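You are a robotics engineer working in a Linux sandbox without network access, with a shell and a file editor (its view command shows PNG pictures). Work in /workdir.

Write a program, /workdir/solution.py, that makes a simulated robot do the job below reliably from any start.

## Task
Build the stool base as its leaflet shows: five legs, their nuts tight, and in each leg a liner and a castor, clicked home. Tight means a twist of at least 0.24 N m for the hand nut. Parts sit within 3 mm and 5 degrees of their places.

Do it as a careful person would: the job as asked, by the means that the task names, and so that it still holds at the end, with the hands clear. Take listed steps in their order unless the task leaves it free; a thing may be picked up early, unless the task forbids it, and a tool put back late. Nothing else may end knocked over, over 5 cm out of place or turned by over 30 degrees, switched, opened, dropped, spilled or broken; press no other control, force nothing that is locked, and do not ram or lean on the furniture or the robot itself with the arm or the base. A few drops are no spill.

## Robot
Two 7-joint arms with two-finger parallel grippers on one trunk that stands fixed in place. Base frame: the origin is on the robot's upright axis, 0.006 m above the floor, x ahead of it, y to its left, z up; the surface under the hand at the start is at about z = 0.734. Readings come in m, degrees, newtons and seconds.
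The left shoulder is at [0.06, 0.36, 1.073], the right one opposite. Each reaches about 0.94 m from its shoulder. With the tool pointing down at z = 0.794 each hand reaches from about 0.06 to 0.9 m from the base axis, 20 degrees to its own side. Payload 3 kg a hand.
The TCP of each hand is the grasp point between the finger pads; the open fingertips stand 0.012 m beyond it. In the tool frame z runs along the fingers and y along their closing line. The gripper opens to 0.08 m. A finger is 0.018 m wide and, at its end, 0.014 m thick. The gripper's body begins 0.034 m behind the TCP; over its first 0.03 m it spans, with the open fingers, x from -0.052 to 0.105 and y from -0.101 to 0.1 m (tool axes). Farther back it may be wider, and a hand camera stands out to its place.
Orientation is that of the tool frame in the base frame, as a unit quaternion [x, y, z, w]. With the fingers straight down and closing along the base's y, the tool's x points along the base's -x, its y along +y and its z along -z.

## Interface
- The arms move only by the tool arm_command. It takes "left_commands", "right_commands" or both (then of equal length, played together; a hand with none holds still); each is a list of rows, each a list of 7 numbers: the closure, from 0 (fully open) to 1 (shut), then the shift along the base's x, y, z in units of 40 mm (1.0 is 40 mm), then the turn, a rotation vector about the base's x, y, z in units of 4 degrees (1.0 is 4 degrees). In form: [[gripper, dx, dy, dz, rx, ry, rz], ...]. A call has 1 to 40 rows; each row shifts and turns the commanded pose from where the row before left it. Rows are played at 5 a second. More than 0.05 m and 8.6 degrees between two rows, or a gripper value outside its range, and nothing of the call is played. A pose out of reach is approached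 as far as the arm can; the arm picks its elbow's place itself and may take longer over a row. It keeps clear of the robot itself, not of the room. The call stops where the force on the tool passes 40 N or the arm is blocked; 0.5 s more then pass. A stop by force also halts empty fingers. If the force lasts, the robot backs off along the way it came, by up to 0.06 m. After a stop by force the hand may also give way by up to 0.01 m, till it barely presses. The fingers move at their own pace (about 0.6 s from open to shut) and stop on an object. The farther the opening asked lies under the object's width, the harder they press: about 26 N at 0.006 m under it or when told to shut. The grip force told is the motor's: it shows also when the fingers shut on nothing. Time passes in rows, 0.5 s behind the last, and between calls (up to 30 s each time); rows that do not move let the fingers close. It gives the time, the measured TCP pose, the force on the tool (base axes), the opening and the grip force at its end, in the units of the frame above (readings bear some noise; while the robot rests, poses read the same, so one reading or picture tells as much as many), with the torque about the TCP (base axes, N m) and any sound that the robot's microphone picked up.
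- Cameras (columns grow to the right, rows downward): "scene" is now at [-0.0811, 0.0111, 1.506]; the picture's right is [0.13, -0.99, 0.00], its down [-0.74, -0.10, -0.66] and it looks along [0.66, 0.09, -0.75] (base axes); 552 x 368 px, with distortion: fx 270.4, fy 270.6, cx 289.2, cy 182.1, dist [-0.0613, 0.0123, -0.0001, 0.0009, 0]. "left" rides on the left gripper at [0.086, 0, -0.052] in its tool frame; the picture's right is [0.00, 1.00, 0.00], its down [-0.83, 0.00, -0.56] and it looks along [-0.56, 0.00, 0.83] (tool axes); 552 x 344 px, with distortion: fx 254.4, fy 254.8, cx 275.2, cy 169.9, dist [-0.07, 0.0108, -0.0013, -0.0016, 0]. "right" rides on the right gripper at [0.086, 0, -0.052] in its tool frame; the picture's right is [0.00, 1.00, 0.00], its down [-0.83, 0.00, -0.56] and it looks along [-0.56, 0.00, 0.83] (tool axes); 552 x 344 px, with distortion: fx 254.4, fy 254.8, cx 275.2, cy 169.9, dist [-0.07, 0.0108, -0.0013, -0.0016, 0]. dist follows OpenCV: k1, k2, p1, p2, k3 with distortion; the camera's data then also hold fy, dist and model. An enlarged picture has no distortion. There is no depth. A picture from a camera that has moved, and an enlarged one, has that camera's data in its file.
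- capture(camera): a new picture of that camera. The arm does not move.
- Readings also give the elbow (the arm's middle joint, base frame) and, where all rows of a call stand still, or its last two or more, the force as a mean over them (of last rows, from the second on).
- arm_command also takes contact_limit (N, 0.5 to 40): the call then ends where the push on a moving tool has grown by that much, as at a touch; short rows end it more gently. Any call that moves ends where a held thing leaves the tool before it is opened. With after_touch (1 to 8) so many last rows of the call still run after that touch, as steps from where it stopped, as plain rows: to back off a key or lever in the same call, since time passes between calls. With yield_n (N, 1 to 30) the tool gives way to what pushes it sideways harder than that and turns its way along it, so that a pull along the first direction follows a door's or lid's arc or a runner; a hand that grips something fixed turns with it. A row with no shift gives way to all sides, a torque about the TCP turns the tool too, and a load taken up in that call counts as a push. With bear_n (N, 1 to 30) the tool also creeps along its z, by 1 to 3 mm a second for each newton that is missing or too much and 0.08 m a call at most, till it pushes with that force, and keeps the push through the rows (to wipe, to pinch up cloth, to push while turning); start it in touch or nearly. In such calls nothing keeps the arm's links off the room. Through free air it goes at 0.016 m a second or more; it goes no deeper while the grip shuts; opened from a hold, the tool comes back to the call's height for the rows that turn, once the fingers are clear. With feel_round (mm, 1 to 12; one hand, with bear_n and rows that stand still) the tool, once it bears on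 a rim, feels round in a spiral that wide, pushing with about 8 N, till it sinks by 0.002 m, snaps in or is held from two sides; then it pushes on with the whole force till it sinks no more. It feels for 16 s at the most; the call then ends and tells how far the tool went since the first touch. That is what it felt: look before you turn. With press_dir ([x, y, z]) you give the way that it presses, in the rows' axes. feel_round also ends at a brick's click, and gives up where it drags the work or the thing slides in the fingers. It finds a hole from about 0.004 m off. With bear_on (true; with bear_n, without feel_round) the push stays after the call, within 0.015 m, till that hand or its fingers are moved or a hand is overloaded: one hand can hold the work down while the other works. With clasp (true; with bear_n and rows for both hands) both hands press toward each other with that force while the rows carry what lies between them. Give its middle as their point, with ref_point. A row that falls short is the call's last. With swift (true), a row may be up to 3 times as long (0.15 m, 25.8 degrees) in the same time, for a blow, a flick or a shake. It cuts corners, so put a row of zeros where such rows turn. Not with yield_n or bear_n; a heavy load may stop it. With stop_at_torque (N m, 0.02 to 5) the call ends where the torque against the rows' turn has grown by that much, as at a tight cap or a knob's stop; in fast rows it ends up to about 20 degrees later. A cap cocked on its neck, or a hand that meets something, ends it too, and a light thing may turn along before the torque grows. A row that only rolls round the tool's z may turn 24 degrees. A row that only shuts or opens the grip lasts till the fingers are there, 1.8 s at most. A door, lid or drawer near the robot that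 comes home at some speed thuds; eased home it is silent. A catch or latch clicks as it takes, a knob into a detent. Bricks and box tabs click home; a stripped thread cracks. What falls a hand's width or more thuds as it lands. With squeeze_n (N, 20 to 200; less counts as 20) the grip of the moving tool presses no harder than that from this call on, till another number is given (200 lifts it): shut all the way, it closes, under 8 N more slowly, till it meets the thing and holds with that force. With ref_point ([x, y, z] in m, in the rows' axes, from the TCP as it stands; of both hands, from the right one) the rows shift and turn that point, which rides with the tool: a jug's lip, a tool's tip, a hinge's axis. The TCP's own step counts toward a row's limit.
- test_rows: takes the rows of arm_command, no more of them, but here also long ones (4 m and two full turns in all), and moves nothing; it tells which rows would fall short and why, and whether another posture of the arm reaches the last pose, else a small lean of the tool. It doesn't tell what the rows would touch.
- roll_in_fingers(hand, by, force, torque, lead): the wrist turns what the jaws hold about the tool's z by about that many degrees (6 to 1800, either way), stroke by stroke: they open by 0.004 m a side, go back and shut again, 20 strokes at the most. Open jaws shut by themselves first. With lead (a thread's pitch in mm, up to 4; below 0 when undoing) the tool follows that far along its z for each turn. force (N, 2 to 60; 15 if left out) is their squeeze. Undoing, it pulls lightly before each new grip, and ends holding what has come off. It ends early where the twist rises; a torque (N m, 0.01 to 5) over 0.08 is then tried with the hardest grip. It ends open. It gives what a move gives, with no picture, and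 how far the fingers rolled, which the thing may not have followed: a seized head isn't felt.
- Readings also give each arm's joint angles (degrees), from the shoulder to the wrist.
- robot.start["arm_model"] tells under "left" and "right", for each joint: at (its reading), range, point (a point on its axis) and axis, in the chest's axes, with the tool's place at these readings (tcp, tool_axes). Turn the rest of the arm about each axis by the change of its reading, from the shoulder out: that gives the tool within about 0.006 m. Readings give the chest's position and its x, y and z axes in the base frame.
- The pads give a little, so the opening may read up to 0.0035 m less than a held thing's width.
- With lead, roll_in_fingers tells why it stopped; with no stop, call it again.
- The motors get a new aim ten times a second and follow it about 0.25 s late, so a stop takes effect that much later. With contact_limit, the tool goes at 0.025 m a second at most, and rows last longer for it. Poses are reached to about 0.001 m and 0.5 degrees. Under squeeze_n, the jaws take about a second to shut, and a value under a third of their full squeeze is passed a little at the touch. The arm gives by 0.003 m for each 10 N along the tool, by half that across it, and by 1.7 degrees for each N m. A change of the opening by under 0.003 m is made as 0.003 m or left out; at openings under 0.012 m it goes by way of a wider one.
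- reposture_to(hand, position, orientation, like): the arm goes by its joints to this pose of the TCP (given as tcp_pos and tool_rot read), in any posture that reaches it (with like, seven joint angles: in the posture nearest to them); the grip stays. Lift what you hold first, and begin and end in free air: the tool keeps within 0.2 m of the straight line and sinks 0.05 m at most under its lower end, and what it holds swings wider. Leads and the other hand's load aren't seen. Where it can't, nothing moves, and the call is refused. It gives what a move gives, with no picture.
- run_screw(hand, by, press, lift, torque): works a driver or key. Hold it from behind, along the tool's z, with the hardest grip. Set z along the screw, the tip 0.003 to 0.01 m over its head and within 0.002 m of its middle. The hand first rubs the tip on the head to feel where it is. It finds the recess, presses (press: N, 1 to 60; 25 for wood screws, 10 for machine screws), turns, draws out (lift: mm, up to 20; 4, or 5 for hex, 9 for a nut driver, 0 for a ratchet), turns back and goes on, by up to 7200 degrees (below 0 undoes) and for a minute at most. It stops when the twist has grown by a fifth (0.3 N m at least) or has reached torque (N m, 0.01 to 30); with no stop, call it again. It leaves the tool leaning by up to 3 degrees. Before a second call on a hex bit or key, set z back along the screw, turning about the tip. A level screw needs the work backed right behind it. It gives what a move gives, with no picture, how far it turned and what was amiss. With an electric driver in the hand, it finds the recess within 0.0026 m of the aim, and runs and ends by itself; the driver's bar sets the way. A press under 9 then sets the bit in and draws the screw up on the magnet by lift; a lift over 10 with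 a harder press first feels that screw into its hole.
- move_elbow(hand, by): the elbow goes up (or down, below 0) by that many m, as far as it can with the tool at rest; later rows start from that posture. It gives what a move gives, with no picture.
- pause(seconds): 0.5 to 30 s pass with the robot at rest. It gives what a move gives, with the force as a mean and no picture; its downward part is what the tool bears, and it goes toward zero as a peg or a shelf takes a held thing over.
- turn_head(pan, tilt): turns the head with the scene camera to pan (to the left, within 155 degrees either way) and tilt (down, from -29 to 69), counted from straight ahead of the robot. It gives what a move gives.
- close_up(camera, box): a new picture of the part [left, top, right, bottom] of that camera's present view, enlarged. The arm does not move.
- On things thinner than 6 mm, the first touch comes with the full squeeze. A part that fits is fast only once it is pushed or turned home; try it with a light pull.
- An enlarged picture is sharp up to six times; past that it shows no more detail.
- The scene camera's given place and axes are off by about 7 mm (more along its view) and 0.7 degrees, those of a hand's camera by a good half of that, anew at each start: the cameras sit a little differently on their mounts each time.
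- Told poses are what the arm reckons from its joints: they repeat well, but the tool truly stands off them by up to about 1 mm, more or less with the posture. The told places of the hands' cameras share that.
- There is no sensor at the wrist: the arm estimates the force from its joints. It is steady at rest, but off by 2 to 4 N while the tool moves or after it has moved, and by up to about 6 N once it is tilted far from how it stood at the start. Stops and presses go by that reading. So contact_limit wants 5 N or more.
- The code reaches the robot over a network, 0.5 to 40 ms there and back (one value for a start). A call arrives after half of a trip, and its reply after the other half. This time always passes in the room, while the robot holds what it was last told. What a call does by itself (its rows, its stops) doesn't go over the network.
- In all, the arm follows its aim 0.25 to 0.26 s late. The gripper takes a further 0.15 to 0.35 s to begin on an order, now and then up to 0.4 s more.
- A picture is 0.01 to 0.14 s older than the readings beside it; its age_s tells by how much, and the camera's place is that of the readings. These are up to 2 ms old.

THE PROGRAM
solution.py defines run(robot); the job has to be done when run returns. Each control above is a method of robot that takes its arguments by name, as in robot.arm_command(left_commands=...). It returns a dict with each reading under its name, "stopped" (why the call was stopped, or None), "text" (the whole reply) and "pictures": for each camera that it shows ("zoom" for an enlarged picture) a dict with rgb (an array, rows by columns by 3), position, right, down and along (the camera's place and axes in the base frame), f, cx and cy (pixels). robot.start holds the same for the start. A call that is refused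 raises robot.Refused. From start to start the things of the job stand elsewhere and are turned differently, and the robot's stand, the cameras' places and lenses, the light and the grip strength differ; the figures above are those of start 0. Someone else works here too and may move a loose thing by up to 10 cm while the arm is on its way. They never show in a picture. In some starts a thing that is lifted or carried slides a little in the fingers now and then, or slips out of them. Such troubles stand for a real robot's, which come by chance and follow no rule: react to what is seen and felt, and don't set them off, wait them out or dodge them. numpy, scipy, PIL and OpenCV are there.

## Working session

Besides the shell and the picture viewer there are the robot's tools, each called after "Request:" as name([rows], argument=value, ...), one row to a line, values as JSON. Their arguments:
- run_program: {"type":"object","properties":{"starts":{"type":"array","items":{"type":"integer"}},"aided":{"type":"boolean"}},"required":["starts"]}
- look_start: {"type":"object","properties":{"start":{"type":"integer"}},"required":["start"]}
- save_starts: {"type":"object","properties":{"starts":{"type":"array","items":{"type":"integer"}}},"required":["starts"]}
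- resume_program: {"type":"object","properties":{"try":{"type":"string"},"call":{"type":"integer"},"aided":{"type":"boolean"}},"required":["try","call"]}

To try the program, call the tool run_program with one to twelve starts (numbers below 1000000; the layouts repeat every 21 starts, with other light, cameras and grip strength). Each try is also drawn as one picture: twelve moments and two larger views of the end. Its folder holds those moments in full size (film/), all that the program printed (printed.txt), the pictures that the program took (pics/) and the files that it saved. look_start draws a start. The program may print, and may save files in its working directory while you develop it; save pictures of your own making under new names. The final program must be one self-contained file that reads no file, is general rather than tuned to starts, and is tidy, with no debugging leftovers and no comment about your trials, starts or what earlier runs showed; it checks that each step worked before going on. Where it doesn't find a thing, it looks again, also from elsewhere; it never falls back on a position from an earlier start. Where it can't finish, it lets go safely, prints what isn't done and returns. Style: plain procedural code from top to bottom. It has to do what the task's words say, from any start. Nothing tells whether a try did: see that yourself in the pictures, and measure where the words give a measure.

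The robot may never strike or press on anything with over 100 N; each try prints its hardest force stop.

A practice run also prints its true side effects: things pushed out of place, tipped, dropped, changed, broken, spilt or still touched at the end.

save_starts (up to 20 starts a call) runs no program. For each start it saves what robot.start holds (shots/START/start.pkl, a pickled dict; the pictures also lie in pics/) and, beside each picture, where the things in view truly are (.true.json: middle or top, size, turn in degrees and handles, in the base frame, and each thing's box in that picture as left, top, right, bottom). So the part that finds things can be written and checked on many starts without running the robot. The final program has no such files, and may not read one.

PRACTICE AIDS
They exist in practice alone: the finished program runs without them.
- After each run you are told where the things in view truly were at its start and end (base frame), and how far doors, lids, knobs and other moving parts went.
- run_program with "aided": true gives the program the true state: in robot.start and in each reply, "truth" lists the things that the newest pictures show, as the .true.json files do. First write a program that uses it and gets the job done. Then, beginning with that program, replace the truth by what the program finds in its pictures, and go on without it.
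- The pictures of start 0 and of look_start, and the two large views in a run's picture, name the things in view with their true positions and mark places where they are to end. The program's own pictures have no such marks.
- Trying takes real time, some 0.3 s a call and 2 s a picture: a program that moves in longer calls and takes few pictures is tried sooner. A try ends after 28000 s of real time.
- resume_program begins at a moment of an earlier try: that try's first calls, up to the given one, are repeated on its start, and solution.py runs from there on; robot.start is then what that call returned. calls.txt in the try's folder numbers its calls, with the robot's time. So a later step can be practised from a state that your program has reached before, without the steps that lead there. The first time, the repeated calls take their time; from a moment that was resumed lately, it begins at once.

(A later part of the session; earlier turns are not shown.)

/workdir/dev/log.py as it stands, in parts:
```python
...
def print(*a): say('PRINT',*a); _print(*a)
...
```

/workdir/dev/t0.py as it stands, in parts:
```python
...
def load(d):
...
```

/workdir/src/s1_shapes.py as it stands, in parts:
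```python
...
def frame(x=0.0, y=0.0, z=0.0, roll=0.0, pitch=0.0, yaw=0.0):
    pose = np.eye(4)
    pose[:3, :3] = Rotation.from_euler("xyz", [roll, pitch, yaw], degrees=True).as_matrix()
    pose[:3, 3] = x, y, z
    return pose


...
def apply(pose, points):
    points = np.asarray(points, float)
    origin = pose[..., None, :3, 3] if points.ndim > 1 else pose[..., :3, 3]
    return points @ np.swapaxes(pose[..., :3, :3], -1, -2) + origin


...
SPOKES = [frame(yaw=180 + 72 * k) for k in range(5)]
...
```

```bash
cd /workdir; cat src/s8_skills.py src/s9_run.py
```

```text
# ---------------------------------------------------------------- handling the parts

def confirm(robot, hand, part):
    """Looks from where the hand is whether the part is where it should be, and refines its pose."""
    model = SHAPES[part["kind"]]
    seen = seen_in(look(robot, hand, spot(part), model["radius"] + 0.008), part, (0.001, 0.001, 0.0003, 0.2, 0.2, 1))
    part["sure"] = seen["score"] > 0.75 * model["least"] and norm(spot(seen) - spot(part)) < 0.004
    if part["sure"]:
        part["pose"] = seen["pose"]
    return part["sure"]


def come_over(robot, hand, part, pose, width):
    """Brings the open hand over the part for a last look. Gives the tool pose corrected by that."""
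    grip = inv(part["pose"]) @ pose
    take_turn(robot, hand)
    travel(robot, hand, stand_off(pose))
    jaws(robot, hand, width)
    if not confirm(robot, hand, part):
        raise Setback(f"the {part['kind']} is not where it was")
    return part["pose"] @ grip


def come_down(robot, hand, pose):
    glide(robot, hand, shifted(pose, 0.04 * way_out(pose)))
    if not glide(robot, hand, shifted(pose, 0.003 * way_out(pose)), 0.005, contact_limit=8):
        FAILED.append(pose)
        back_off(robot, hand)
        raise Setback("the hand met something on its way down")
    trim(robot, hand, shifted(pose, 0.003 * way_out(pose)))
    play(robot, hand, [np.r_[-0.003 * way_out(pose), 0, 0, 0]])


def back_off(robot, hand):
    pose = tool(hand)
    glide(robot, hand, shifted(pose, 0.045 * way_out(pose)), 0.01)
    glide(robot, hand, stand_off(pose))


def grasp(robot, hand, part, grip, approach):
    poses, widths, _, _ = grips(part["kind"])
    turn, gap, _, _ = approach
    pose = come_over(robot, hand, part, part["pose"] @ poses[grip] @ turn, widths[grip] + 2 * gap)
    come_down(robot, hand, pose)
    jaws(robot, hand, 0, squeeze_n=200)
    if abs(opening(hand) - widths[grip]) > 0.005:
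        FAILED.append(pose)
        part["sure"] = False
        jaws(robot, hand, widths[grip] + 2 * gap)
        back_off(robot, hand)
        raise Setback(f"the fingers did not get the {part['kind']}")
    ARMS[hand].update(load=part, hold=inv(poses[grip]), width=widths[grip], source=part["pose"])


def lift(robot, hand):
    pose, part = tool(hand), ARMS[hand]["load"]
    if not glide(robot, hand, shifted(pose, (SHAPES[part["kind"]]["depth"] + 0.012) * UP), 0.005, contact_limit=12):
        FAILED.append(pose)
        push(robot, hand, pose, 5)
        let_go(robot, hand)
        raise Setback(f"the {part['kind']} is caught")
    part.update(seat=None, stuck=False)


def let_go(robot, hand):
    """Opens the hand, backs off and sees where the part has come to rest."""
    arm, pose = ARMS[hand], tool(hand)
    part, arm["load"] = arm["load"], None
    jaws(robot, hand, arm["width"] + 0.012)
    back_off(robot, hand)
    if not confirm(robot, hand, part):
        FAILED.append(pose)
    if part["sure"] and seat_of(part) is not None:
        part["seat"] = seat_of(part)
    else:
        inspect(robot, part)


def seen_held(view, part, pose, hold):
    """A copy of the part, fitted to the view from that hold of the tool at that pose."""
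    seen = dict(part, pose=pose @ hold)
    fit([seen], [view], (0.002, 0.001, 0.002, 2, 5, 2), [], axes=pose[:3, :3])
    return seen


def measure_hold(robot, hand, untouched):
    """Finds how the part sits in the fingers. Gives by how much its nose had moved.

    The jaws square up a leg or a nut more exactly than a picture shows turns and distances.
    Unless such a part has touched something or plainly slid, it is therefore only shifted across the line of sight.
    """
    arm, pose = ARMS[hand], tool(hand)
    part, model = arm["load"], SHAPES[arm["load"]["kind"]]
    view = look(robot, hand, spot(part), model["radius"] + 0.006)
    holds = [frame(x, 0, z, pitch=pitch) @ arm["hold"]
             for x, z, pitch in product((0, -0.005, 0.005), (0, -0.005, 0.005), (0, -10, 10))]
    guesses = [seen_held(view, part, pose, hold) for hold in holds]
    if part["kind"] == "leg" and likeliest(guesses)["score"] < model["least"]:
        guesses += [seen_held(view, part, pose, hold @ frame(along))
                    for hold in holds[:3] for along in np.linspace(-0.035, 0.035, 14)]
    elif part["kind"] == "castor":
        guesses.append(dict(guesses[0]))
        sweep_stem(guesses[-1], [view], [], view["screens"])
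    best = likeliest(guesses)
    if best["score"] < 0.6 * model["least"]:
        raise Setback(f"the {part['kind']} sits wrong in the fingers")
    nose = apply(part["pose"], model["nose"])
    slip, turn = norm(apply(best["pose"], model["nose"]) - nose), norm(twist_to(part["pose"], best["pose"])[3:])
    if untouched and part["kind"] in ("leg", "nut") and slip < 0.0075 and turn < np.radians(4.5):
        best = dict(part)
        fit([best], [view], (0.002, 0.002, 0.0002, 0.05, 0.05, 0.05), [], axes=facing(view, nose)[:3, :3])
        slip = norm(spot(best) - spot(part))
    part.update(best)
    arm["hold"] = inv(pose) @ part["pose"]
    return slip


def push(robot, hand, target, force, rim=np.inf, touch=0.0):
    """Goes straight down toward the pose till the tool bears with that force or something clicks, and eases off.

    While more than rim short, it bears with a light touch only and feels round in a spiral where it catches.
    The arm's give would push the tool outward, so the aim leans inward and yields to side forces.
    Gives how far the tool stayed short of the pose.
    """
    arm, rest, clicks = ARMS[hand], np.array(READINGS[hand + "_ft_force"]), SOUNDS["click"]
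    inward = unit(arm["point"][0, :2] - target[:2, 3])
    give, caught_at, feels = (tool(hand) - arm["aim"])[2, 3], np.inf, 0
    for _ in range(90):
        load, off = READINGS[hand + "_ft_force"] - rest, twist_to(target, tool(hand))
        limit = touch if off[2] > rim else force
        if off[2] < caught_at - 0.003:
            caught_at, feels = off[2], 0
        if norm(load) > limit + 10 or off[2] < -0.003 or norm(off[:2]) > 0.005:
            break
        if load[2] < limit:
            growth = (tool(hand) - arm["aim"])[2, 3] - give
            give += growth
            aside = 0.35 * growth * inward * (load[2] > 2.5) + (load - load.clip(-2, 2))[:2] / 4000
            down = np.clip((limit - load[2]) / 2000, 0.001, 0.003 if off[2] > 0.007 else 0.002)
            play(robot, hand, [np.r_[aside, -down, -0.5 * off[3:]]])
        elif off[2] > rim and feels < 16:
            feels += 1
            play(robot, hand, [np.r_[0.00016 * (feels + 2) * SPOKES[feels % 5][:3, 0], 0, 0, 0]])
        else:
            break
        if READINGS["stopped"] or SOUNDS["click"] > clicks:
            break
    short = (tool(hand) - target)[2, 3]
    glide(robot, hand, tool(hand), 0.008)
    return short


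def put(robot, hand, goals, seat=None):
    """Takes the held part to the handiest of these poses. At a seat it aims by sight, and tries again if it misses."""
    arm = ARMS[hand]
    part, clicks = arm["load"], SOUNDS["click"]
    kind, model = part["kind"], SHAPES[part["kind"]]
    depth, rim, heights = (0, np.inf, [0.007]) if seat is None else (model["depth"], model["rim"], [0.006, 0.003])
    for attempt in range(4):
        poses = goals @ inv(arm["hold"])
        costs = effort(shifted(poses, 0.003 * UP), arm["width"] + 0.012, obstacles(part))[HANDS.index(hand)]
        if costs.min() == np.inf:
            break
        goal, views = goals[costs.argmin()], []
        carry(robot, hand, shifted(poses[costs.argmin()], (depth + 0.028) * UP))
        for height in heights:
            if measure_hold(robot, hand, attempt == 0) > (0.005 if depth else 0.01):
                glide(robot, hand, shifted(tool(hand), 0.01 * UP))
                break
            if seat is not None:
                change = sight_seat(robot, hand, kind, seat, views)
                goal, goals = change @ goal, change @ goals
            target = goal @ inv(arm["hold"])
            hover(robot, hand, shifted(target, (depth + height) * UP))
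        else:
            trim(robot, hand, shifted(target, (depth + height) * UP))
            short = push(robot, hand, target, 28 if depth and kind in STEPS[2:] else 6, rim, model["touch"])
            if short < rim:
                part["fast"] = kind == "castor" and SOUNDS["click"] > clicks
                part["pose"] = shifted(goal, max(short, 0) * UP)
                let_go(robot, hand)
                return
            glide(robot, hand, shifted(tool(hand), max(depth - short, 0) * UP + 0.02 * UP), 0.005)
    FAILED.append(poses[costs.argmin()])
    raise Setback(f"the {kind} could not be set in place")


def hover(robot, hand, pose):
    """Lowers the held part to a pose in free air."""
    if not glide(robot, hand, pose, 0.005, contact_limit=9):
        FAILED.append(pose)
        glide(robot, hand, shifted(tool(hand), 0.04 * UP))
        raise Setback("something is in the way")


def sight_seat(robot, hand, kind, seat, views):
    """Adds a view of the seat and fits its place anew, as the hub has some play on the jig. Gives the change."""
    base, before, hub = base_of(kind, seat), mouth(kind, seat), the("hub")["pose"]
    views.append(look(robot, hand, before[:3, 3], 0.085 if base["kind"] == "hub" else 0.025))
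    views[-1]["screens"] += solids_of([ARMS[hand]["load"]])
    guesses = [dict(base, pose=hub @ frame(yaw=yaw) @ inv(hub) @ base["pose"]) for yaw in (0, -0.8, 0.8, -1.6, 1.6)]
    for guess in guesses:
        fit([guess], views, (0.001, 0.001, 0.0003, 0.01, 0.01, 0.3), others(base, ARMS[hand]["load"]),
            (0.003, 0.002, 0.001, 0.001))
    seen = likeliest(guesses)
    if seen["score"] > 0.35 and seen["seen"] > 30:
        base["pose"] = seen["pose"]
    return mouth(kind, seat) @ inv(before)


def nudge(robot, hand, part, stroke):
    start = come_over(robot, hand, part, stroke[0], 0.04)
    jaws(robot, hand, 0)
    come_down(robot, hand, start)
    play(robot, hand, [step for a, b in zip(stroke, stroke[1:]) for step in steps_to(a, b, 0.003)], contact_limit=8)
    part["pose"] = shifted(part["pose"], 0.8 * (tool(hand) - start)[:3, 3])
    glide(robot, hand, moved(tool(hand), 0.1 * twist_to(stroke[-1], start)))
    back_off(robot, hand)
    jaws(robot, hand, 0.06)
    inspect(robot, part)


def carry_out(robot, move):
    hand, part = HANDS[move["side"]], move["part"]
    if "stroke" in move:
        nudge(robot, hand, part, move["stroke"])
        return
    grasp(robot, hand, part, move["grip"], move["approach"])
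    lift(robot, hand)
    put(robot, hand, move["goals"], move["seat"])
    part["halts"] = part.get("halts", 0) + 1


def handiest(poses, width, spared):
    """The hand and the one of these tool poses that cost least."""
    costs = effort(poses, width, obstacles(spared))
    if costs.min() == np.inf:
        raise Setback(f"no hand gets at the {spared['kind']}")
    side, best = cheapest(costs)
    return HANDS[side], poses[best]


def roll(robot, hand, angle, stride, **options):
    """Turns the tool about its own axis. Gives how far it got."""
    count, before = int(np.ceil(abs(angle) / stride)) or 1, joints(hand)[6]
    step = np.r_[0, 0, 0, np.radians(angle / count) * ARMS[hand]["aim"][:3, 2]]
    if play(robot, hand, [step] * count, **options)["stopped"]:
        return (joints(hand)[6] - before) * ARMS[hand]["sense"]
    return angle


def come_onto(robot, nut, wound):
    """Brings a hand's open fingers round the nut, its wrist wound that far from mid-range. Gives the hand."""
    middle = frame(*spot(nut), yaw=heading(nut["pose"][:3, 0]))
    poses = np.array([middle @ upright(z=0.006, yaw=yaw) for yaw in np.arange(22.5, 360, 45)])
    hand, _ = handiest(poses, 0.041, nut)
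    pose = poses[np.abs(postures(hand, poses)[0][:, 6] + 45 - wound * ARMS[hand]["sense"]).argmin()]
    come_down(robot, hand, come_over(robot, hand, nut, pose, 0.041))
    return hand


def come_off(robot, hand, nut):
    nut["pose"] = tool(hand) @ inv(upright(z=0.006, yaw=22.5))
    jaws(robot, hand, 0.041)
    back_off(robot, hand)
    inspect(robot, nut)


def tighten(robot, nut):
    """Spins the nut down with a light grip; then, with a firm one, it has to stand a slow twist of 0.4 N m."""
    hand = come_onto(robot, nut, -135)
    lowest, turned, snug = spot(the("hub"))[2] + 0.06, 0, False
    for _ in range(18):
        jaws(robot, hand, 0, squeeze_n=200 if snug else 20)
        if abs(opening(hand) - 0.03) > 0.004:
            break
        if not snug:
            play(robot, hand, [np.r_[0, 0, np.clip(lowest - tool(hand)[2, 3], -0.001, 0), 0, 0, 0]])
        angle, stride = (15, 1.5) if snug else (260 - turned, 22.5)
        turned += roll(robot, hand, angle, stride, stop_at_torque=0.4 if snug else 0.3)
        resisted = "torque" in str(READINGS["stopped"])
        nut["fast"], snug = snug and resisted, resisted
        if nut["fast"] or READINGS["stopped"] and not resisted:
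            break
        jaws(robot, hand, 0.041)
        turned += roll(robot, hand, min(245 - turned, 0) if snug else -45 * round(turned / 45), 22.5)
    come_off(robot, hand, nut)
    nut["fast"] &= nut["seat"] is not None and proud(nut, nut["seat"])[2] < -0.006


def slacken(robot, nut):
    hand = come_onto(robot, nut, 45)
    jaws(robot, hand, 0, squeeze_n=200)
    nut["fast"] = False
    roll(robot, hand, -135, 22.5)
    come_off(robot, hand, nut)


def measure_skew(robot, leg):
    """How far the leg's socket stands to the side of its place. The nuts show where the studs are that they hide."""
    hub, nuts = the("hub"), [thing for thing in THINGS if thing["kind"] == "nut" and thing.get("fast")]
    views = [look_closely(robot, apply(leg["pose"], (-0.05, 0, 0)), 0.15, leg)]
    views += [look(robot, views[0]["camera"], spot(thing), 0.1) for thing in (hub, leg)]
    fit([hub, leg, *nuts], views, (0.002, 0.002, 0.0003, 0.01, 0.01, 2), THINGS,
        (0.006, 0.004, 0.003, 0.002, 0.001, 0.001))
    aside = [apply(inv(home("nut", nut["seat"])), spot(nut))[1] for nut in nuts]
    hub["pose"] = hub["pose"] @ frame(yaw=np.degrees(sum(aside) / 5 / 0.055))
    return apply(inv(home("leg", leg["seat"])) @ leg["pose"], (0.08, 0, 0))[1]


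def straighten(robot, leg):
    """Checks the leg under its tight nut. If it is askew, slackens the nut and turns the leg right."""
    seat, skew = leg["seat"], measure_skew(robot, leg)
    leg["fast"] = abs(skew) < min(0.0028 + 0.001 * leg.get("reworked", 0), 0.006)
    if not leg["fast"]:
        leg["reworked"] = leg.get("reworked", 0) + 1
        picks, approaches = picking(leg)
        side, grip = cheapest(picks - 20 * grips("leg")[0][:, 0, 3])
        if picks.min() == np.inf:
            raise Setback("no hand gets at the leg")
        slacken(robot, the("nut", seat))
        grasp(robot, HANDS[side], leg, grip, APPROACHES[approaches[side, grip]])
        about_stud = frame(-0.08, yaw=np.degrees(-skew / 0.16)) @ frame(0.08)
        target = ARMS[HANDS[side]]["source"] @ about_stud @ grips("leg")[0][grip]
        glide(robot, HANDS[side], target, 0.001, contact_limit=8)
        trim(robot, HANDS[side], target)
        let_go(robot, HANDS[side])


def press_liner(robot, liner):
    """Presses the liner home with the shut fingers."""
    poses = np.array([tips_at(frame(*spot(liner) + 0.004 * UP, yaw=yaw), tilt) @ upright(yaw=side)
                      for yaw in range(0, 360, 15) for tilt in (0, 25, 35, 45, 52) for side in (0, 180)])
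    hand, pose = handiest(poses, 0.0, liner)
    pose = come_over(robot, hand, liner, pose, 0.04)
    jaws(robot, hand, 0)
    come_down(robot, hand, shifted(pose, 0.003 * UP))
    way = proud(liner, liner["seat"])[2] * UP
    short = push(robot, hand, shifted(pose, -way), 31 if way[2] > 0.001 else 26)
    liner["pose"] = shifted(liner["pose"], max(short, 0) * UP - way)
    back_off(robot, hand)
    jaws(robot, hand, 0.04)
    if not confirm(robot, hand, liner):
        inspect(robot, liner)
    liner["fast"] = liner["seat"] is not None and proud(liner, liner["seat"])[2] < 0.002


def press_castor(robot, castor):
    """Grips the castor anew, as squarely over its stem as can be, and presses till it clicks or stands a light pull."""
    picks, approaches = picking(castor)
    picks += 300 * norm((grips("castor")[0][:, :3, 3] - SHAPES["castor"]["nose"])[:, :2], axis=1)
    if picks.min() == np.inf:
        raise Setback("no hand gets at the castor")
    (side, grip), clicks = cheapest(picks), SOUNDS["click"]
    hand = HANDS[side]
    grasp(robot, hand, castor, grip, APPROACHES[approaches[side, grip]])
    goal = home("castor", castor["seat"], heading(castor["pose"][:3, 0]))
    push(robot, hand, goal @ inv(ARMS[hand]["hold"]), 31)
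    holds = False
    if SOUNDS["click"] == clicks:
        holds = not glide(robot, hand, shifted(tool(hand), 0.008 * UP), 0.0005, contact_limit=7)
        push(robot, hand, goal @ inv(ARMS[hand]["hold"]), 31)
        SOUNDS["pop"] = 0
    castor.update(pose=goal, fast=holds or SOUNDS["click"] > clicks)
    if not castor["fast"]:
        FAILED.append(tool(hand))
    let_go(robot, hand)


def put_aside(robot, hand):
    """Frees the hand: the part goes on a free spot or back where it came from, or else down where it is."""
    arm = ARMS[hand]
    try:
        put(robot, hand, np.concatenate([*resting_places(arm["load"]), [arm["source"]]]))
    except Setback:
        if arm["load"]:
            glide(robot, hand, shifted(tool(hand), (spot(the("jig")) - tool(hand)[:3, 3]) * UP), 0.005, contact_limit=6)
            let_go(robot, hand)


# ---------------------------------------------------------------- the job

ORDER = (2, 3, 4, 1, 0)   # the far seats first, so that nothing has to be reached over


def is_done(kind, seat):
    part = the(kind, seat)
    if part and kind == "nut" and not the("leg", seat).get("fast"):
        return False
    return part is not None and (kind == "leg" or part.get("fast", False))


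def next_job(tries):
    """The first step that is still open, at its first seat. A seat that gives trouble waits for the others."""
    jobs = [(kind, seat) for step, kind in enumerate(STEPS) for seat in ORDER if tries[kind, seat] < 15
            and not is_done(kind, seat) and all(is_done(earlier, seat) for earlier in STEPS[:step])]
    return min(jobs, key=lambda job: (STEPS.index(job[0]), tries[job] // 5), default=None)


def advance(robot, kind, seat, margin):
    """Brings such a part to the seat, or makes the one that is there fast."""
    part = the(kind, seat)
    if not part:
        carry_out(robot, plan(kind, seat, margin))
    elif not part.get("fast"):
        {"nut": tighten, "liner": press_liner, "castor": press_castor}[kind](robot, part)
    else:
        straighten(robot, the("leg", seat))


def free_hands(robot):
    for hand in HANDS:
        if ARMS[hand]["load"]:
            put_aside(robot, hand)
        elif ARMS[hand]["closure"] == 1:
            jaws(robot, hand, 0.06)


def build(robot):
    """Works through the steps, with a look over the table before each and after every setback."""
    tries, setbacks, surveyed = Counter(), Counter(), None
    while job := next_job(tries):
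        kind, seat = job
        try:
            if surveyed != kind:
                free_hands(robot)
                survey(robot)
                surveyed = kind
                continue
            advance(robot, kind, seat, 0.008 + 0.006 * (setbacks[job] % 5))
        except (Setback, robot.Refused) as setback:
            print(f"{kind} {seat + 1}: {setback}")
            setbacks[job] += 1
            surveyed = None
            if missing(kind) and not the(kind, seat):
                THINGS.append(dict(kind=kind, pose=home(kind, seat), sure=False, new=True))
        tries[job] += 1
        if SOUNDS.pop("pop", 0):
            surveyed = None
            for castor in filter(None, (the("castor", seat) for seat in ORDER)):
                castor.update(fast=False, sure=False)


def run(robot):
    read_start(robot.start)
    try:
        find_jig(robot)
        build(robot)
        free_hands(robot)
        park(robot, *HANDS)
    except (Setback, robot.Refused) as setback:
        print(f"Stopped: {setback}.")
    undone = [f"{kind} {seat + 1}" for kind in STEPS for seat in range(5) if not is_done(kind, seat)]
    print("Not done: " + ", ".join(undone) if undone else "The stool base is built.")
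```

```bash
cd /workdir; ls shots | tr '\n' ' '; echo; ls dev | tr '\n' ' '; echo; cat dev/mc.py | head -70; cat dev/rs.py; cat dev/build.sh; cat dev/log.py; cat dev/ed.py
```

```text
0 1 10 1000 1001 1002 1003 1004 1005 1006 1007 1008 1009 1010 1011 1012 1013 1014 1015 1016 1017 1018 1019 11 12 13 14 15 16 17 18 19 2 20 21 2102 2105 2107 2117 2118 2120 2123 2126 2128 2138 2139 2141 2144 2149 2160 2165 2170 2181 2186 22 2207 23 24 25 26 27 28 29 3 30 31 32 33 34 35 36 37 38 39 4 5 6 7 8 9 
NOTES.md al.py b0.py b1.py b2.py b3.py ba.py build.sh c1.py calib.pkl cases.pkl cases2.pkl e.py e1.py e10.py e11.py e12.py e13.py e14.py e15.py e16.py e2.py e20.py e21.py e22.py e23.py e24.py e25.py e26.py e27.py e28.py e29.py e3.py e4.py e5.py e6.py e7.py e8.py e9.py ed.py ends.py ends_036.png ends_037.png fin.py fin2.py fv.py h1.py h2.py h3.py hubs.pkl i1.py kin.py kinlib.py lay.py layouts.pkl lib0.py lib1.py log.py m1.py m2.py m3.py m4.py mc.py mock.py o p1.py parts.pkl pp.py q.py q2.py r1.py r2.py r3.py r4.py r5.py r6.py r7.py r8.py rs.py show.py sv.py t.py t0.py t1.py t10.py t11.py t12.py t2.py t3.py t4.py t5.py t6.py t6p.py t7.py t7p.py t8.py t9.py tr.py v1.py v2.py v3.py vis.py x1.py x2.py x3.py 
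# Monte Carlo: drop one part somewhere, run the planner till it is seated
import sys; A=sys.argv[1:]; sys.argv=['x']
exec(open('p1.py').read())
LAY=pickle.load(open('layouts.pkl','rb')); KEYS=sorted(LAY)
def scene(kind,seed):
    rng=np.random.default_rng(seed); s=KEYS[rng.integers(len(KEYS))]
    ARMS.clear(); read_start(pickle.load(open(LAY[s]['run']+'/start.pkl','rb'))); THINGS[:]=[dict(t,seat=None) for t in LAY[s]['things']]; FAILED.clear(); J=the('jig')['pose']
    for k in STEPS[:STEPS.index(kind)+1]:
        for seat in ORDER[:5-(k==kind)]: loose(k)[0].update(pose=shifted(home(k,seat),-.008*UP*(k=='nut')),seat=seat)
    p=loose(kind)[0]
    for t in loose(*STEPS):
        while t is not p and t['kind']=='castor' and distance(skin(solids_of([t]),.005)+.003*UP,solids_of(parts(others(t,p)))+room_for('leg',0)+solids_of(THINGS[:2])*('was' in t)).min()<.002:
            t.update(was=1,pose=J@frame(rng.uniform(-.19,.15),rng.uniform(-.4,.2),.0224,roll=90,yaw=rng.uniform(0,360)))
    R={'leg':[frame(z=.0108,roll=180,pitch=-1),frame(z=.0108,roll=180,pitch=-1),frame(z=.0173,roll=90),frame(z=.0173,roll=-90)],'nut':[frame(z=.0085),frame(z=.0085,roll=180),frame(z=.0085,roll=180),frame(z=.0149,pitch=90)@frame(yaw=22.5)],'liner':[frame(z=.02),frame(z=.004,roll=180),frame(z=.0136,pitch=75),frame(z=.0136,pitch=75)],'castor':RESTS['castor']}[kind]
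    while 1:
        r=rng.integers(len(R)); p['pose']=J@frame(rng.uniform(-.2,.19),rng.uniform(-.4,-.1) if kind=='leg' else rng.uniform(.12,.25),0,yaw=rng.uniform(0,360))@R[r]
        if kind=='liner': p['pose']=p['pose']@frame(yaw=rng.uniform(0,360))
        if distance(skin(solids_of([p]),.004)+.002*UP,solids_of(others(p))).min()>0.0005: return s,p
def solve(kind,seed,verbose=False):
    s,p0=scene(kind,seed); out=[]; t=time.time(); w=where(p0['pose']); tilt=np.degrees(np.arccos(p0['pose'][2,2].clip(-1,1)))
    loc=[apply(inv(sp),w/1000)*1000 for sp in SPOKES]; k=np.argmax([l[0] for l in loc])
    for n in range(10):
        try: m=plan(kind,0,.008)
        except Setback: out.append('FAIL'); break
        p=m['part']
        if 'stroke' in m:
            if len(m['stroke'])==5: d=unit((m['stroke'][-1]-m['stroke'][0])[:3,3]*(1,1,0)); p['pose']=frame(*spot(p)+.03*d-.005*UP,yaw=heading(p['pose'][:3,0]))
            else: p['pose']=shifted(p['pose'],.85*(m['stroke'][-1]-m['stroke'][0])[:3,3])
            out.append('N%s:%.0f'%(p['kind'][:2],m['cost'])); verbose and print(out[-1],where(p['pose'])); continue
        G=grips(p['kind']); g=G[0][m['grip']]; c=effort(m['goals']@g,G[1][m['grip']]+.012,obstacles(p))[m['side']]
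        verbose and print(p['kind'],where(p['pose']),desc(p['pose']@g),m['approach'][3],'->',where(m['goals'][c.argmin()]),desc(m['goals'][c.argmin()]@g))
        p.update(pose=m['goals'][c.argmin()],seat=m['seat'],halts=p.get("halts",0)+1); out.append('%s%s%.0f:%.0f'%(p['kind'][:2],'LR'[m['side']],np.degrees(np.arccos(p['pose'][2,2].clip(-1,1))),m['cost']))
        if the(kind,0): break
    else: out.append('LOOP')
    ok=the(kind,0) is not None
    print('ok ' if ok else 'BAD',kind,seed,'lay',s,'leg%d r%.0f y%.0f t%.0f'%(k,*loc[k][:2],tilt),' '.join(out),'%.0fs'%(time.time()-t),flush=True)
if __name__=='__main__' and A:
    for a in A[1:]:
        for seed in (range(*map(int,a.split('-'))) if '-' in a else [int(a)]): solve(A[0],seed,'-' not in a)
# usage: rs.py RUN call  -> t12.py (dev harness: resumes with the logged state embedded)
import pickle,sys,base64,zlib,numpy as np
d='../runs/'+sys.argv[1]; call=int(sys.argv[2])
L=pickle.load(open(d+'/log.pkl','rb')); S=pickle.load(open(d+'/start.pkl','rb'))
e=next(e for e in L if e.get('call',1e9)>=call)
S={k:v for k,v in S.items() if k!='truth'}
for p in S['pictures'].values(): p['rgb']=np.zeros_like(p['rgb'])
th=[dict(dict(new=False),**t) if t['kind'] not in('hub','jig') else t for t in e['things']]
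print('entry call',e.get('call'),[(t['kind'],t.get('seat'),t.get('sure')) for t in th if t['kind']=='leg' or not t.get('sure',True)])
blob=base64.b64encode(zlib.compress(pickle.dumps((S,th,e['errors']))))
open('t12.py','w').write('''
import base64,zlib
S0,TH0,ER0=pickle.loads(zlib.decompress(base64.b64decode(%r)))
_read_start=read_start
def read_start(start):
    _read_start(S0); note(dict(start,stopped=None)); THINGS[:]=TH0
    for t in parts(THINGS):
        if not t['sure']: t['spread']=WIDE
    for c in CAMERAS: CAMERAS[c]['error']=ER0[c]
    for h in HANDS: ARMS[h].update(aim=tool(h),closure=1.0 if opening(h)<.004 else 1-opening(h)/.08)
def find_jig(robot): pass
'''%blob)
#!/bin/sh
cat /workdir/src/s[1-9]*.py "$@" > /workdir/solution.py; python3 -m py_compile /workdir/solution.py; wc -l /workdir/solution.py


import pickle,time,traceback
np.set_printoptions(precision=1,suppress=True,linewidth=200)
LOG=[]; OUT=open('out.txt','w'); TRUTH={}
KN={'stool leg':'leg','hand nut':'nut','socket liner':'liner','new castor':'castor'}
MID=dict(castor=(0,0,-.0135),liner=(0,0,-.008),leg=(0,0,0),nut=(0,0,0))
_print=print
def say(*a): _print('%6.1f'%READINGS.get('t',0),'#%d'%CALLS[0],*a,file=OUT,flush=True)
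CALLS=[0]; NPIC=[0]
class Spy:
    def __init__(s,r): s.r=r; s.start=r.start; s.Refused=r.Refused
    def __getattr__(s,n):
        def f(**k):
            CALLS[0]+=1
            try: o=getattr(s.r,n)(**k)
            except s.Refused as e: say('REFUSED',n,str(e)[:150]); raise
            if n=='close_up': TRUTH['now']=o.get('truth'); TRUTH['rgb']=o['pictures']['zoom']['rgb']
            if o.get('stopped') and 'asked' not in o['stopped']: say('STOP',n,o['stopped'][:150])
            for l in o['text'].split('\n'):
                if 'heard' in l or 'out of reach' in l: say('TEXT',l[:150])
            return o
        return f
def slim(t): return {k:v for k,v in t.items() if k not in('only_in','views')}
def state(): return dict(things=[slim(t) for t in THINGS],errors={c:CAMERAS[c]['error'] for c in CAMERAS},readings={k:v for k,v in READINGS.items() if k not in('pictures','arm_model','truth','text')})
_look=look
def look(robot,camera,point,radius):
    v=_look(robot,camera,point,radius); v['id']=len(LOG)
    LOG.append(dict({k:x for k,x in v.items() if k!='image'},jpg=cv2.imencode('.png',TRUTH['rgb'])[1],truth=TRUTH['now'],point=point,radius=radius,call=CALLS[0],**state())); return v
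def err(t):
    p=apply(t['pose'],MID[t['kind']]); T=[x for x in TRUTH.get('now') or [] if KN.get(x['name'])==t['kind']]
    if not T: return ''
    x=min(T,key=lambda x:norm(x['centre']-p)); return 'err %s tilt %.0f/%s'%((p-x['centre'])*1000,np.degrees(np.arccos(t['pose'][2,2].clip(-1,1))),x['tilt'])
def where(t): return apply(inv(the('jig')['pose']),spot(t))*1000
_inspect=inspect
def inspect(robot,part,*a):
    p=spot(part); s0=part.get('score',0); _inspect(robot,part,*a)
    say('inspect v%d'%(len(LOG)-2),part['kind'],where(part).round(),'score %.2f>%.2f'%(s0,part['score']),'moved %.0f'%(norm(spot(part)-p)*1000),'seat',part['seat'],'' if any(t is part for t in THINGS) else 'GONE',err(part))
def dump():
    LOG.append(state()); pickle.dump(LOG,open('log.pkl','wb')); LOG.pop()
def finish(robot):
    pickle.dump(robot.start,open('start.pkl','wb')); dump(); robot.turn_head(pan=150,tilt=-20); robot.capture(camera='scene')
    for h in HANDS:
        try: travel(robot,h,upright(.35,.62 if h=='left' else -.62,1.1,90 if h=='left' else -90)@frame(pitch=-30)); robot.capture(camera=h)
        except Exception: pass
def tw(t): return np.r_[t[:3]*1000,np.degrees(t[3:])]
def desc(T): return 'lean %.0f cam%+.1f slant %.0f'%(np.degrees(np.arccos(-T[2,2].clip(-1,1))),T[2,0],np.degrees(np.arcsin(T[2,1])))
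_confirm=confirm
def confirm(robot,hand,part):
    p=part['pose']; r=_confirm(robot,hand,part); say('  confirm v%d'%(len(LOG)-1),part['kind'],r,'score %.2f'%LASTFIT[0]['score'],tw(twist_to(p,LASTFIT[0]['pose'])),err(part)); return r
LASTFIT=[None]; _fit=fit
def fit(things,*a,**k): _fit(things,*a,**k); LASTFIT[0]=things[0]
_measure_hold=measure_hold
def measure_hold(robot,hand,*a):
    h=ARMS[hand]['hold']; part=ARMS[hand]['load']; r=_measure_hold(robot,hand,*a)
    say('  hold v%d'%(len(LOG)-1),'score %.2f n%d'%(part['score'],part['seen']),tw(twist_to(h,ARMS[hand]['hold'])),'open',opening(hand),err(part)); return r
_sight_seat=sight_seat; _likeliest=likeliest
def likeliest(g): LASTFIT[0]=_likeliest(g); return LASTFIT[0]
def sight_seat(robot,hand,kind,seat,views):
    m=mouth(kind,seat); r=_sight_seat(robot,hand,kind,seat,views); say('  sight v%d'%(len(LOG)-1),'score %.2f n%d'%(LASTFIT[0]['score'],LASTFIT[0]['seen']),tw(twist_to(m,mouth(kind,seat)))[[0,1,2,5]]); return r
TRACE=[]; _play=play
def play(robot,hand,steps,**k):
    r=_play(robot,hand,steps,**k); TRACE.append((tool(hand),np.r_[r[hand+'_ft_force'],r[hand+'_moment']],opening(hand))); return r
_push=push; PUSHES=[]
def push(robot,hand,target,*a):
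    f0=np.r_[READINGS[hand+'_ft_force'],READINGS[hand+'_moment']]; TRACE[:]=[(tool(hand),f0,opening(hand))]; r=_push(robot,hand,target,*a)
    A=np.array([np.r_[tw(twist_to(target,t)),f-f0,o*1000] for t,f,o in TRACE]); PUSHES.append(A)
    say('  push p%d short %.1f'%(len(PUSHES)-1,r*1000),'from',A[0,:2],'end',A[-2,:6],'F',A[-2,6:9],'open',A[-2,-1].round(1),' '.join('%.0f:%.0f'%(a[2],a[8]) for a in A[1:-1] if a[8]>2.5)); return r
_plan=plan
def plan(kind,seat,margin):
    t=time.time(); m=_plan(kind,seat,margin); p=m['part']
    if 'stroke' in m: say('PLAN NUDGE',kind,seat,p['kind'],where(p).round(),HANDS[m['side']],'cost %.1f'%m['cost'],tw(twist_to(m['stroke'][0],m['stroke'][-1]))[:2],desc(m['stroke'][0])); return m
    G=grips(p['kind']); g=G[0][m['grip']]
    say('PLAN',kind,seat,p['kind'],where(p).round(),HANDS[m['side']],'cost %.1f'%m['cost'],'grip',(g[:3,3]*1000).round(),'%.0f'%(G[1][m['grip']]*1000),m['approach'][3],desc(p['pose']@g),'->',m['seat'],desc(m['goals'][0]@g),'%.0fs'%(time.time()-t)); return m
_roll=roll
def roll(robot,hand,angle,stride,**k):
    r=_roll(robot,hand,angle,stride,**k)
    if angle>0: say('    roll %.0f of %.0f'%(r,angle),'q7',joints(hand)[6],READINGS[hand+'_ft_force'],READINGS[hand+'_moment'][2],opening(hand),str(READINGS['stopped'])[:40])
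    return r
_carry=carry; _travel=travel; CARRY=[0]
def travel(robot,hand,target):
    if ARMS[hand]['load']: say('  TRAVEL loaded, off %.0f mm'%(norm((tool(hand)-target)[:3,3])*1000),(postures(hand,target[None])[0][0]-joints(hand)).round())
    _travel(robot,hand,target)
def carry(robot,hand,target):
    t=READINGS['t']; d=norm((tool(hand)-target)[:3,3]); _carry(robot,hand,target); say('  carry %.0f mm %.0f s'%(d*1000,READINGS['t']-t),tw(twist_to(target,tool(hand))))
_measure_skew=measure_skew
def measure_skew(robot,leg):
    r=_measure_skew(robot,leg); say('  skew v%d'%(len(LOG)-3),leg['seat'],'%.1f'%(r*1000),'score %.2f hub %.2f'%(leg['score'],the('hub')['score']),tw(twist_to(the('jig')['pose'],the('hub')['pose']))[[0,1,5]],'centre %.1f'%(1000*(inv(home('leg',leg['seat']))@leg['pose'])[1,3]),
        np.array([1000*apply(inv(home('nut',n['seat'])),spot(n))[1] for n in THINGS if n['kind']=='nut' and n.get('fast')]),err(leg)); return r
def print(*a): say('PRINT',*a); _print(*a)
_advance=advance; T0=time.time(); LIMIT=9000
def advance(robot,kind,seat,margin):
    if time.time()-T0>LIMIT: raise TimeoutError('dev limit')
    _advance(robot,kind,seat,margin)
    if is_done(kind,seat): say('DONE',kind,seat,'wall %.0f'%(time.time()-T0))
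_run=run
def run(robot):
    robot=Spy(robot)
    try: _run(robot)
    except Exception: print(traceback.format_exc()[-600:])
    pickle.dump(PUSHES,open('push.pkl','wb')); finish(robot)
import glob
def sub(*pairs):
    """replace unique text in whichever src/dev file has it"""
    for a,b in zip(pairs[::2],pairs[1::2]):
        hits=[p for p in glob.glob('/workdir/src/s*.py')+['/workdir/dev/log.py'] for _ in range(open(p).read().count(a))]
        assert len(hits)==1,(a,hits)
        s=open(hits[0]).read(); open(hits[0],'w').write(s.replace(a,b))
def fn(name,text):
    """replace a whole top-level function in src"""
    import re
    for p in glob.glob('/workdir/src/s*.py'):
        s=open(p).read(); m=re.search(r'^def '+name+r'\(.*?(?=^\n\n\S|\Z)',s,re.S|re.M)
        if m:
            new=text.strip('\n')+'\n' if text else ''
            open(p,'w').write(s[:m.start()]+new+s[m.end()+(0 if text else 2):]); return
    raise KeyError(name)
```

```bash
cd /workdir/dev; cat p1.py; cat o; cat t11.py
```

```text
exec(open('t0.py').read())
def restore(d,i=-1):
    global L
    L=pickle.load(open(d+'/log.pkl','rb')); ARMS.clear(); read_start(pickle.load(open(d+'/start.pkl','rb'))); at(i); return L
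def at(i):
    e=L[i]; THINGS[:]=[dict(t) for t in e['things']]; READINGS.update(e['readings'])
    for c in CAMERAS: CAMERAS[c]['error']=e['errors'][c]
def vw(i):
    e=L[i]; rgb=cv2.imdecode(e['jpg'],1); return dict(e,target=e['point'],rgb=rgb,image=cv2.GaussianBlur(rgb.astype(np.float32),(0,0),.9))
def where(p): return (apply(inv(the('jig')['pose']),p[:3,3])*1000).round()
def desc(T): return 'lean %.0f cam%+.1f slant %.0f'%(np.degrees(np.arccos(-T[2,2].clip(-1,1))),T[2,0],np.degrees(np.arcsin(T[2,1])))
def mock(verbose=True):
    out=[]
    for kind in STEPS:
        for seat in ORDER:
            for n in range(7):
                if the(kind,seat) or not base_of(kind,seat): break
                t=time.time()
                try: m=plan(kind,seat,.008)
                except Setback as e: out.append('FAIL %s%d'%(kind,seat)); verbose and print(out[-1]); break
                p=m['part']; G=grips(p['kind']); g=G[0][m['grip']]; c=effort(m['goals']@g,G[1][m['grip']]+.012,obstacles(p))[m['side']]; goal=m['goals'][c.argmin()]
                if verbose: print(kind,seat,p['kind'],where(p['pose']),HANDS[m['side']],'cost %.1f'%m['cost'],'grip',(g[:3,3]*1000).round(),'%.0f'%(G[1][m['grip']]*1000),m['approach'][3],desc(p['pose']@g),'->',m['seat'],where(goal),desc(goal@g),'%.1fs'%(time.time()-t))
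                out.append('%s%s%s:%.0f'%(p['kind'][:2],HANDS[m['side']][0].upper(),'-' if m['seat'] is None else m['seat'],m['cost']))
                p['pose']=goal; p['seat']=m['seat'] if m['seat']==seat else None
    return out
if __name__=='__main__' and sys.argv[0].endswith('p1.py'):
    restore(sys.argv[1]); J=the('jig')['pose']; THINGS[-1]['pose']=J@frame(.099,.278,.0325)
    print([len(grips(k)[0]) for k in STEPS]); mock()
#!/bin/sh
# usage: o run [grep pattern]
sed 's/  */ /g; s/\[ /[/g; s/\. / /g; s/\.\]/]/g; s/ \]/]/g; s/^ //; s/-0\([] ]\)/0\1/g; s/score //; s/slant 0 //g' /workdir/runs/$1*/out.txt | cut -d' ' -f2- | grep -E "${2:-.}" | cut -c1-${3:-200}

_nj=next_job
def next_job(tries):
    j=_nj(tries); return j if j and j[0]=='leg' and sum(tries.values())<9 else None
```

```bash
cd /workdir/dev; cat t0.py; cat > far1.py <<'EOF'
import sys; sys.argv=['x']
exec(open('p1.py').read())
H=pickle.load(open('hubs.pkl','rb'))
rows=[]
for s,(x,y,z,yaw) in H.items():
    J=frame(x,y,z,yaw=yaw)
    d=max(min(norm(apply(J@sp,(0.215,0,0.052))-(0.06,sy,1.073)) for sy in(.36,-.36)) for sp in SPOKES)
    rows.append((round(d,4),s,s%21,round(x,3),round(y,3),round(z,3),round(yaw,1)))
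for r in sorted(rows)[-14:]: print(r)
print([r for r in rows if r[2]==2])
import json,glob
for s in (2,23,1010,2102,2123,2144,2165,2186,2207):
    T=json.load(open(glob.glob(f'../shots/{s}/pics/*scene*.true.json')[0]))
    T=T if isinstance(T,list) else T['things']
    print(s,[t.get('centre') for t in T if 'liner' in t['name']][:5:4],set(t['name'] for t in T))
S=pickle.load(open('../shots/2/start.pkl','rb'))
print(S['arm_model']['left'])
EOF
python3 far1.py
```

```text
import sys,pickle,glob,time,os
os.environ['OMP_NUM_THREADS']='1';os.environ['OPENBLAS_NUM_THREADS']='1'
for f in sorted(glob.glob('/workdir/src/s[1-9]*.py')): exec(compile(open(f).read(),f,'exec'))
from vis import mont
np.set_printoptions(precision=2,suppress=True,linewidth=200)
def reset():
    THINGS.clear()
    for c in('scene','left','right'): CAMERAS[c]=dict(error=np.eye(4))
def load(d):
    L=pickle.load(open(d+'/log.pkl','rb')); V=[]
    for p in L:
        if 'dist' in p and np.any(p['dist']):
            K=np.array([[p['f'],0,p['cx']],[0,p['fy'],p['cy']],[0,0,1]]);K2=K.copy();K2[1,1]=K[0,0]
            p=dict(p,rgb=cv2.undistort(p['rgb'],K,np.array(p['dist'],float),None,K2),wide=True)
        scr=[]
        if p['cam']!='scene':
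            T=frame(*p['tcp'][0]);T[:3,:3]=p['tcp'][1]; scr=placed(T,hand_solids(p['opening'])[:5])
        v=make_view(p['cam'],p,scr); v.update(tag=p['tag'],rgb=p['rgb'],truth=p['truth'],wide=p.get('wide',False),tcp=T if scr else None); V.append(v)
    return V
def jig_truth(V):
    T=[t for v in V for t in v['truth'] if t['name']=='socket liner']
    l=np.array(sorted(t['centre'] for t in T)); yaw=heading(l[-1]-l[0])
    return frame(*l[0],yaw=yaw)@frame(0.2053,-0.3367,-0.0203)
def draw(v,things,around=None,sc=2,col=(0,255,0),gam=1):
    im=cv2.resize(v['rgb'],None,fx=sc,fy=sc,interpolation=cv2.INTER_CUBIC)
    if gam!=1: im=(255*(im/255)**gam).astype(np.uint8)
    for t in things:
        P,_=visible_edges(v,t,screens_for(v,t,THINGS if around is None else around))
        for p in project(v,P): 
            x,y=int(round((p[0]+.5)*sc-.5)),int(round((p[1]+.5)*sc-.5))
            if sc>=2: cv2.circle(im,(x,y),1,col,-1)
            else: im[y,x]=col
    return im
RUNS=sorted(glob.glob('/workdir/runs/01[234]_*'))
def tw(T): 
    t=twist_to(np.eye(4),T); return np.r_[t[:3]*1000,np.degrees(t[3:])]
(np.float64(0.8934), 28, 7, np.float64(0.673), np.float64(0.096), np.float64(0.756), np.float64(0.1))
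(np.float64(0.8952), 22, 1, np.float64(0.703), np.float64(-0.004), np.float64(0.742), np.float64(-0.1))
(np.float64(0.8961), 0, 0, np.float64(0.671), np.float64(0.099), np.float64(0.746), np.float64(-0.1))
(np.float64(0.9138), 15, 15, np.float64(0.713), np.float64(0.049), np.float64(0.754), np.float64(0.1))
(np.float64(0.9147), 36, 15, np.float64(0.713), np.float64(0.049), np.float64(0.751), np.float64(0.1))
(np.float64(0.9233), 5, 5, np.float64(0.731), np.float64(0.035), np.float64(0.762), np.float64(-0.1))
(np.float64(0.9258), 25, 4, np.float64(0.713), np.float64(0.166), np.float64(0.757), np.float64(0.1))
(np.float64(0.9259), 26, 5, np.float64(0.731), np.float64(0.035), np.float64(0.753), np.float64(-0.1))
(np.float64(0.9288), 4, 4, np.float64(0.713), np.float64(0.166), np.float64(0.747), np.float64(0.1))
(np.float64(0.933), 17, 17, np.float64(0.728), np.float64(0.072), np.float64(0.761), np.float64(-0.1))
(np.float64(0.9333), 38, 17, np.float64(0.728), np.float64(0.072), np.float64(0.76), np.float64(-0.1))
(np.float64(0.9434), 34, 13, np.float64(0.719), np.float64(0.122), np.float64(0.756), np.float64(-0.1))
(np.float64(0.9467), 13, 13, np.float64(0.72), np.float64(0.122), np.float64(0.747), np.float64(-0.1))
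(np.float64(0.9597), 2, 2, np.float64(0.744), np.float64(0.15), np.float64(0.752), np.float64(-0.0))
[(np.float64(0.9597), 2, 2, np.float64(0.744), np.float64(0.15), np.float64(0.752), np.float64(-0.0)), (np.float64(0.8524), 23, 2, np.float64(0.644), np.float64(0.05), np.float64(0.752), np.float64(-0.0))]
2 [[0.541, 0.487, 0.772], [0.845, 0.486, 0.772]] {'new castor', 'stool leg', 'socket liner', 'hand nut'}
23 [[0.441, 0.387, 0.772], [0.745, 0.386, 0.772]] {'new castor', 'stool leg', 'socket liner', 'hand nut'}
1010 [[0.541, 0.487, 0.771], [0.845, 0.486, 0.771]] {'new castor', 'stool leg', 'socket liner', 'hand nut'}
2102 [[0.541, 0.487, 0.77], [0.845, 0.486, 0.77]] {'new castor', 'stool leg', 'socket liner', 'hand nut'}
2123 [[0.341, 0.387, 0.768], [0.645, 0.386, 0.768]] {'new castor', 'stool leg', 'socket liner', 'hand nut'}
2144 [[0.341, 0.387, 0.767], [0.645, 0.386, 0.767]] {'new castor', 'stool leg', 'socket liner', 'hand nut'}
2165 [[0.341, 0.387, 0.764], [0.645, 0.386, 0.764]] {'new castor', 'stool leg', 'socket liner', 'hand nut'}
2186 [[0.341, 0.387, 0.782], [0.645, 0.386, 0.782]] {'new castor', 'stool leg', 'socket liner', 'hand nut'}
2207 [[0.541, 0.487, 0.773], [0.845, 0.486, 0.773]] {'new castor', 'stool leg', 'socket liner', 'hand nut'}
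{'at': [2.76, -18.87, 3.02, 142.84, 1.11, 56.09, 4.63], 'range': [[-164.0, 164.0], [-99.0, 99.0], [-164.0, 164.0], [6.0, 174.0], [-164.0, 164.0], [-33.0, 179.0], [-209.0, 119.0]], 'point': [[0.06, 0.36, 0.0], [0.06, 0.36, 0.0], [-0.0421, 0.3649, 0.299], [0.0356, 0.3568, 0.3257], [0.3986, 0.3236, 0.1794], [0.3986, 0.3236, 0.1794], [0.4861, 0.3161, 0.0723]], 'axis': [[0.0, 0.0, -1.0], [0.0481, 0.9988, 0.0], [0.3231, -0.0156, -0.9462], [0.0978, 0.9951, 0.017], [-0.8261, 0.0717, 0.5589], [0.0871, 0.9962, 0.001], [0.0011, -0.0011, 1.0]], 'slides': [False, False, False, False, False, False, False], 'tcp': [0.486, 0.3162, -0.0277], 'tool_axes': [[-1.0, 0.0064, 0.0012], [0.0064, 1.0, 0.0011], [-0.0011, 0.0011, -1.0]]}
```

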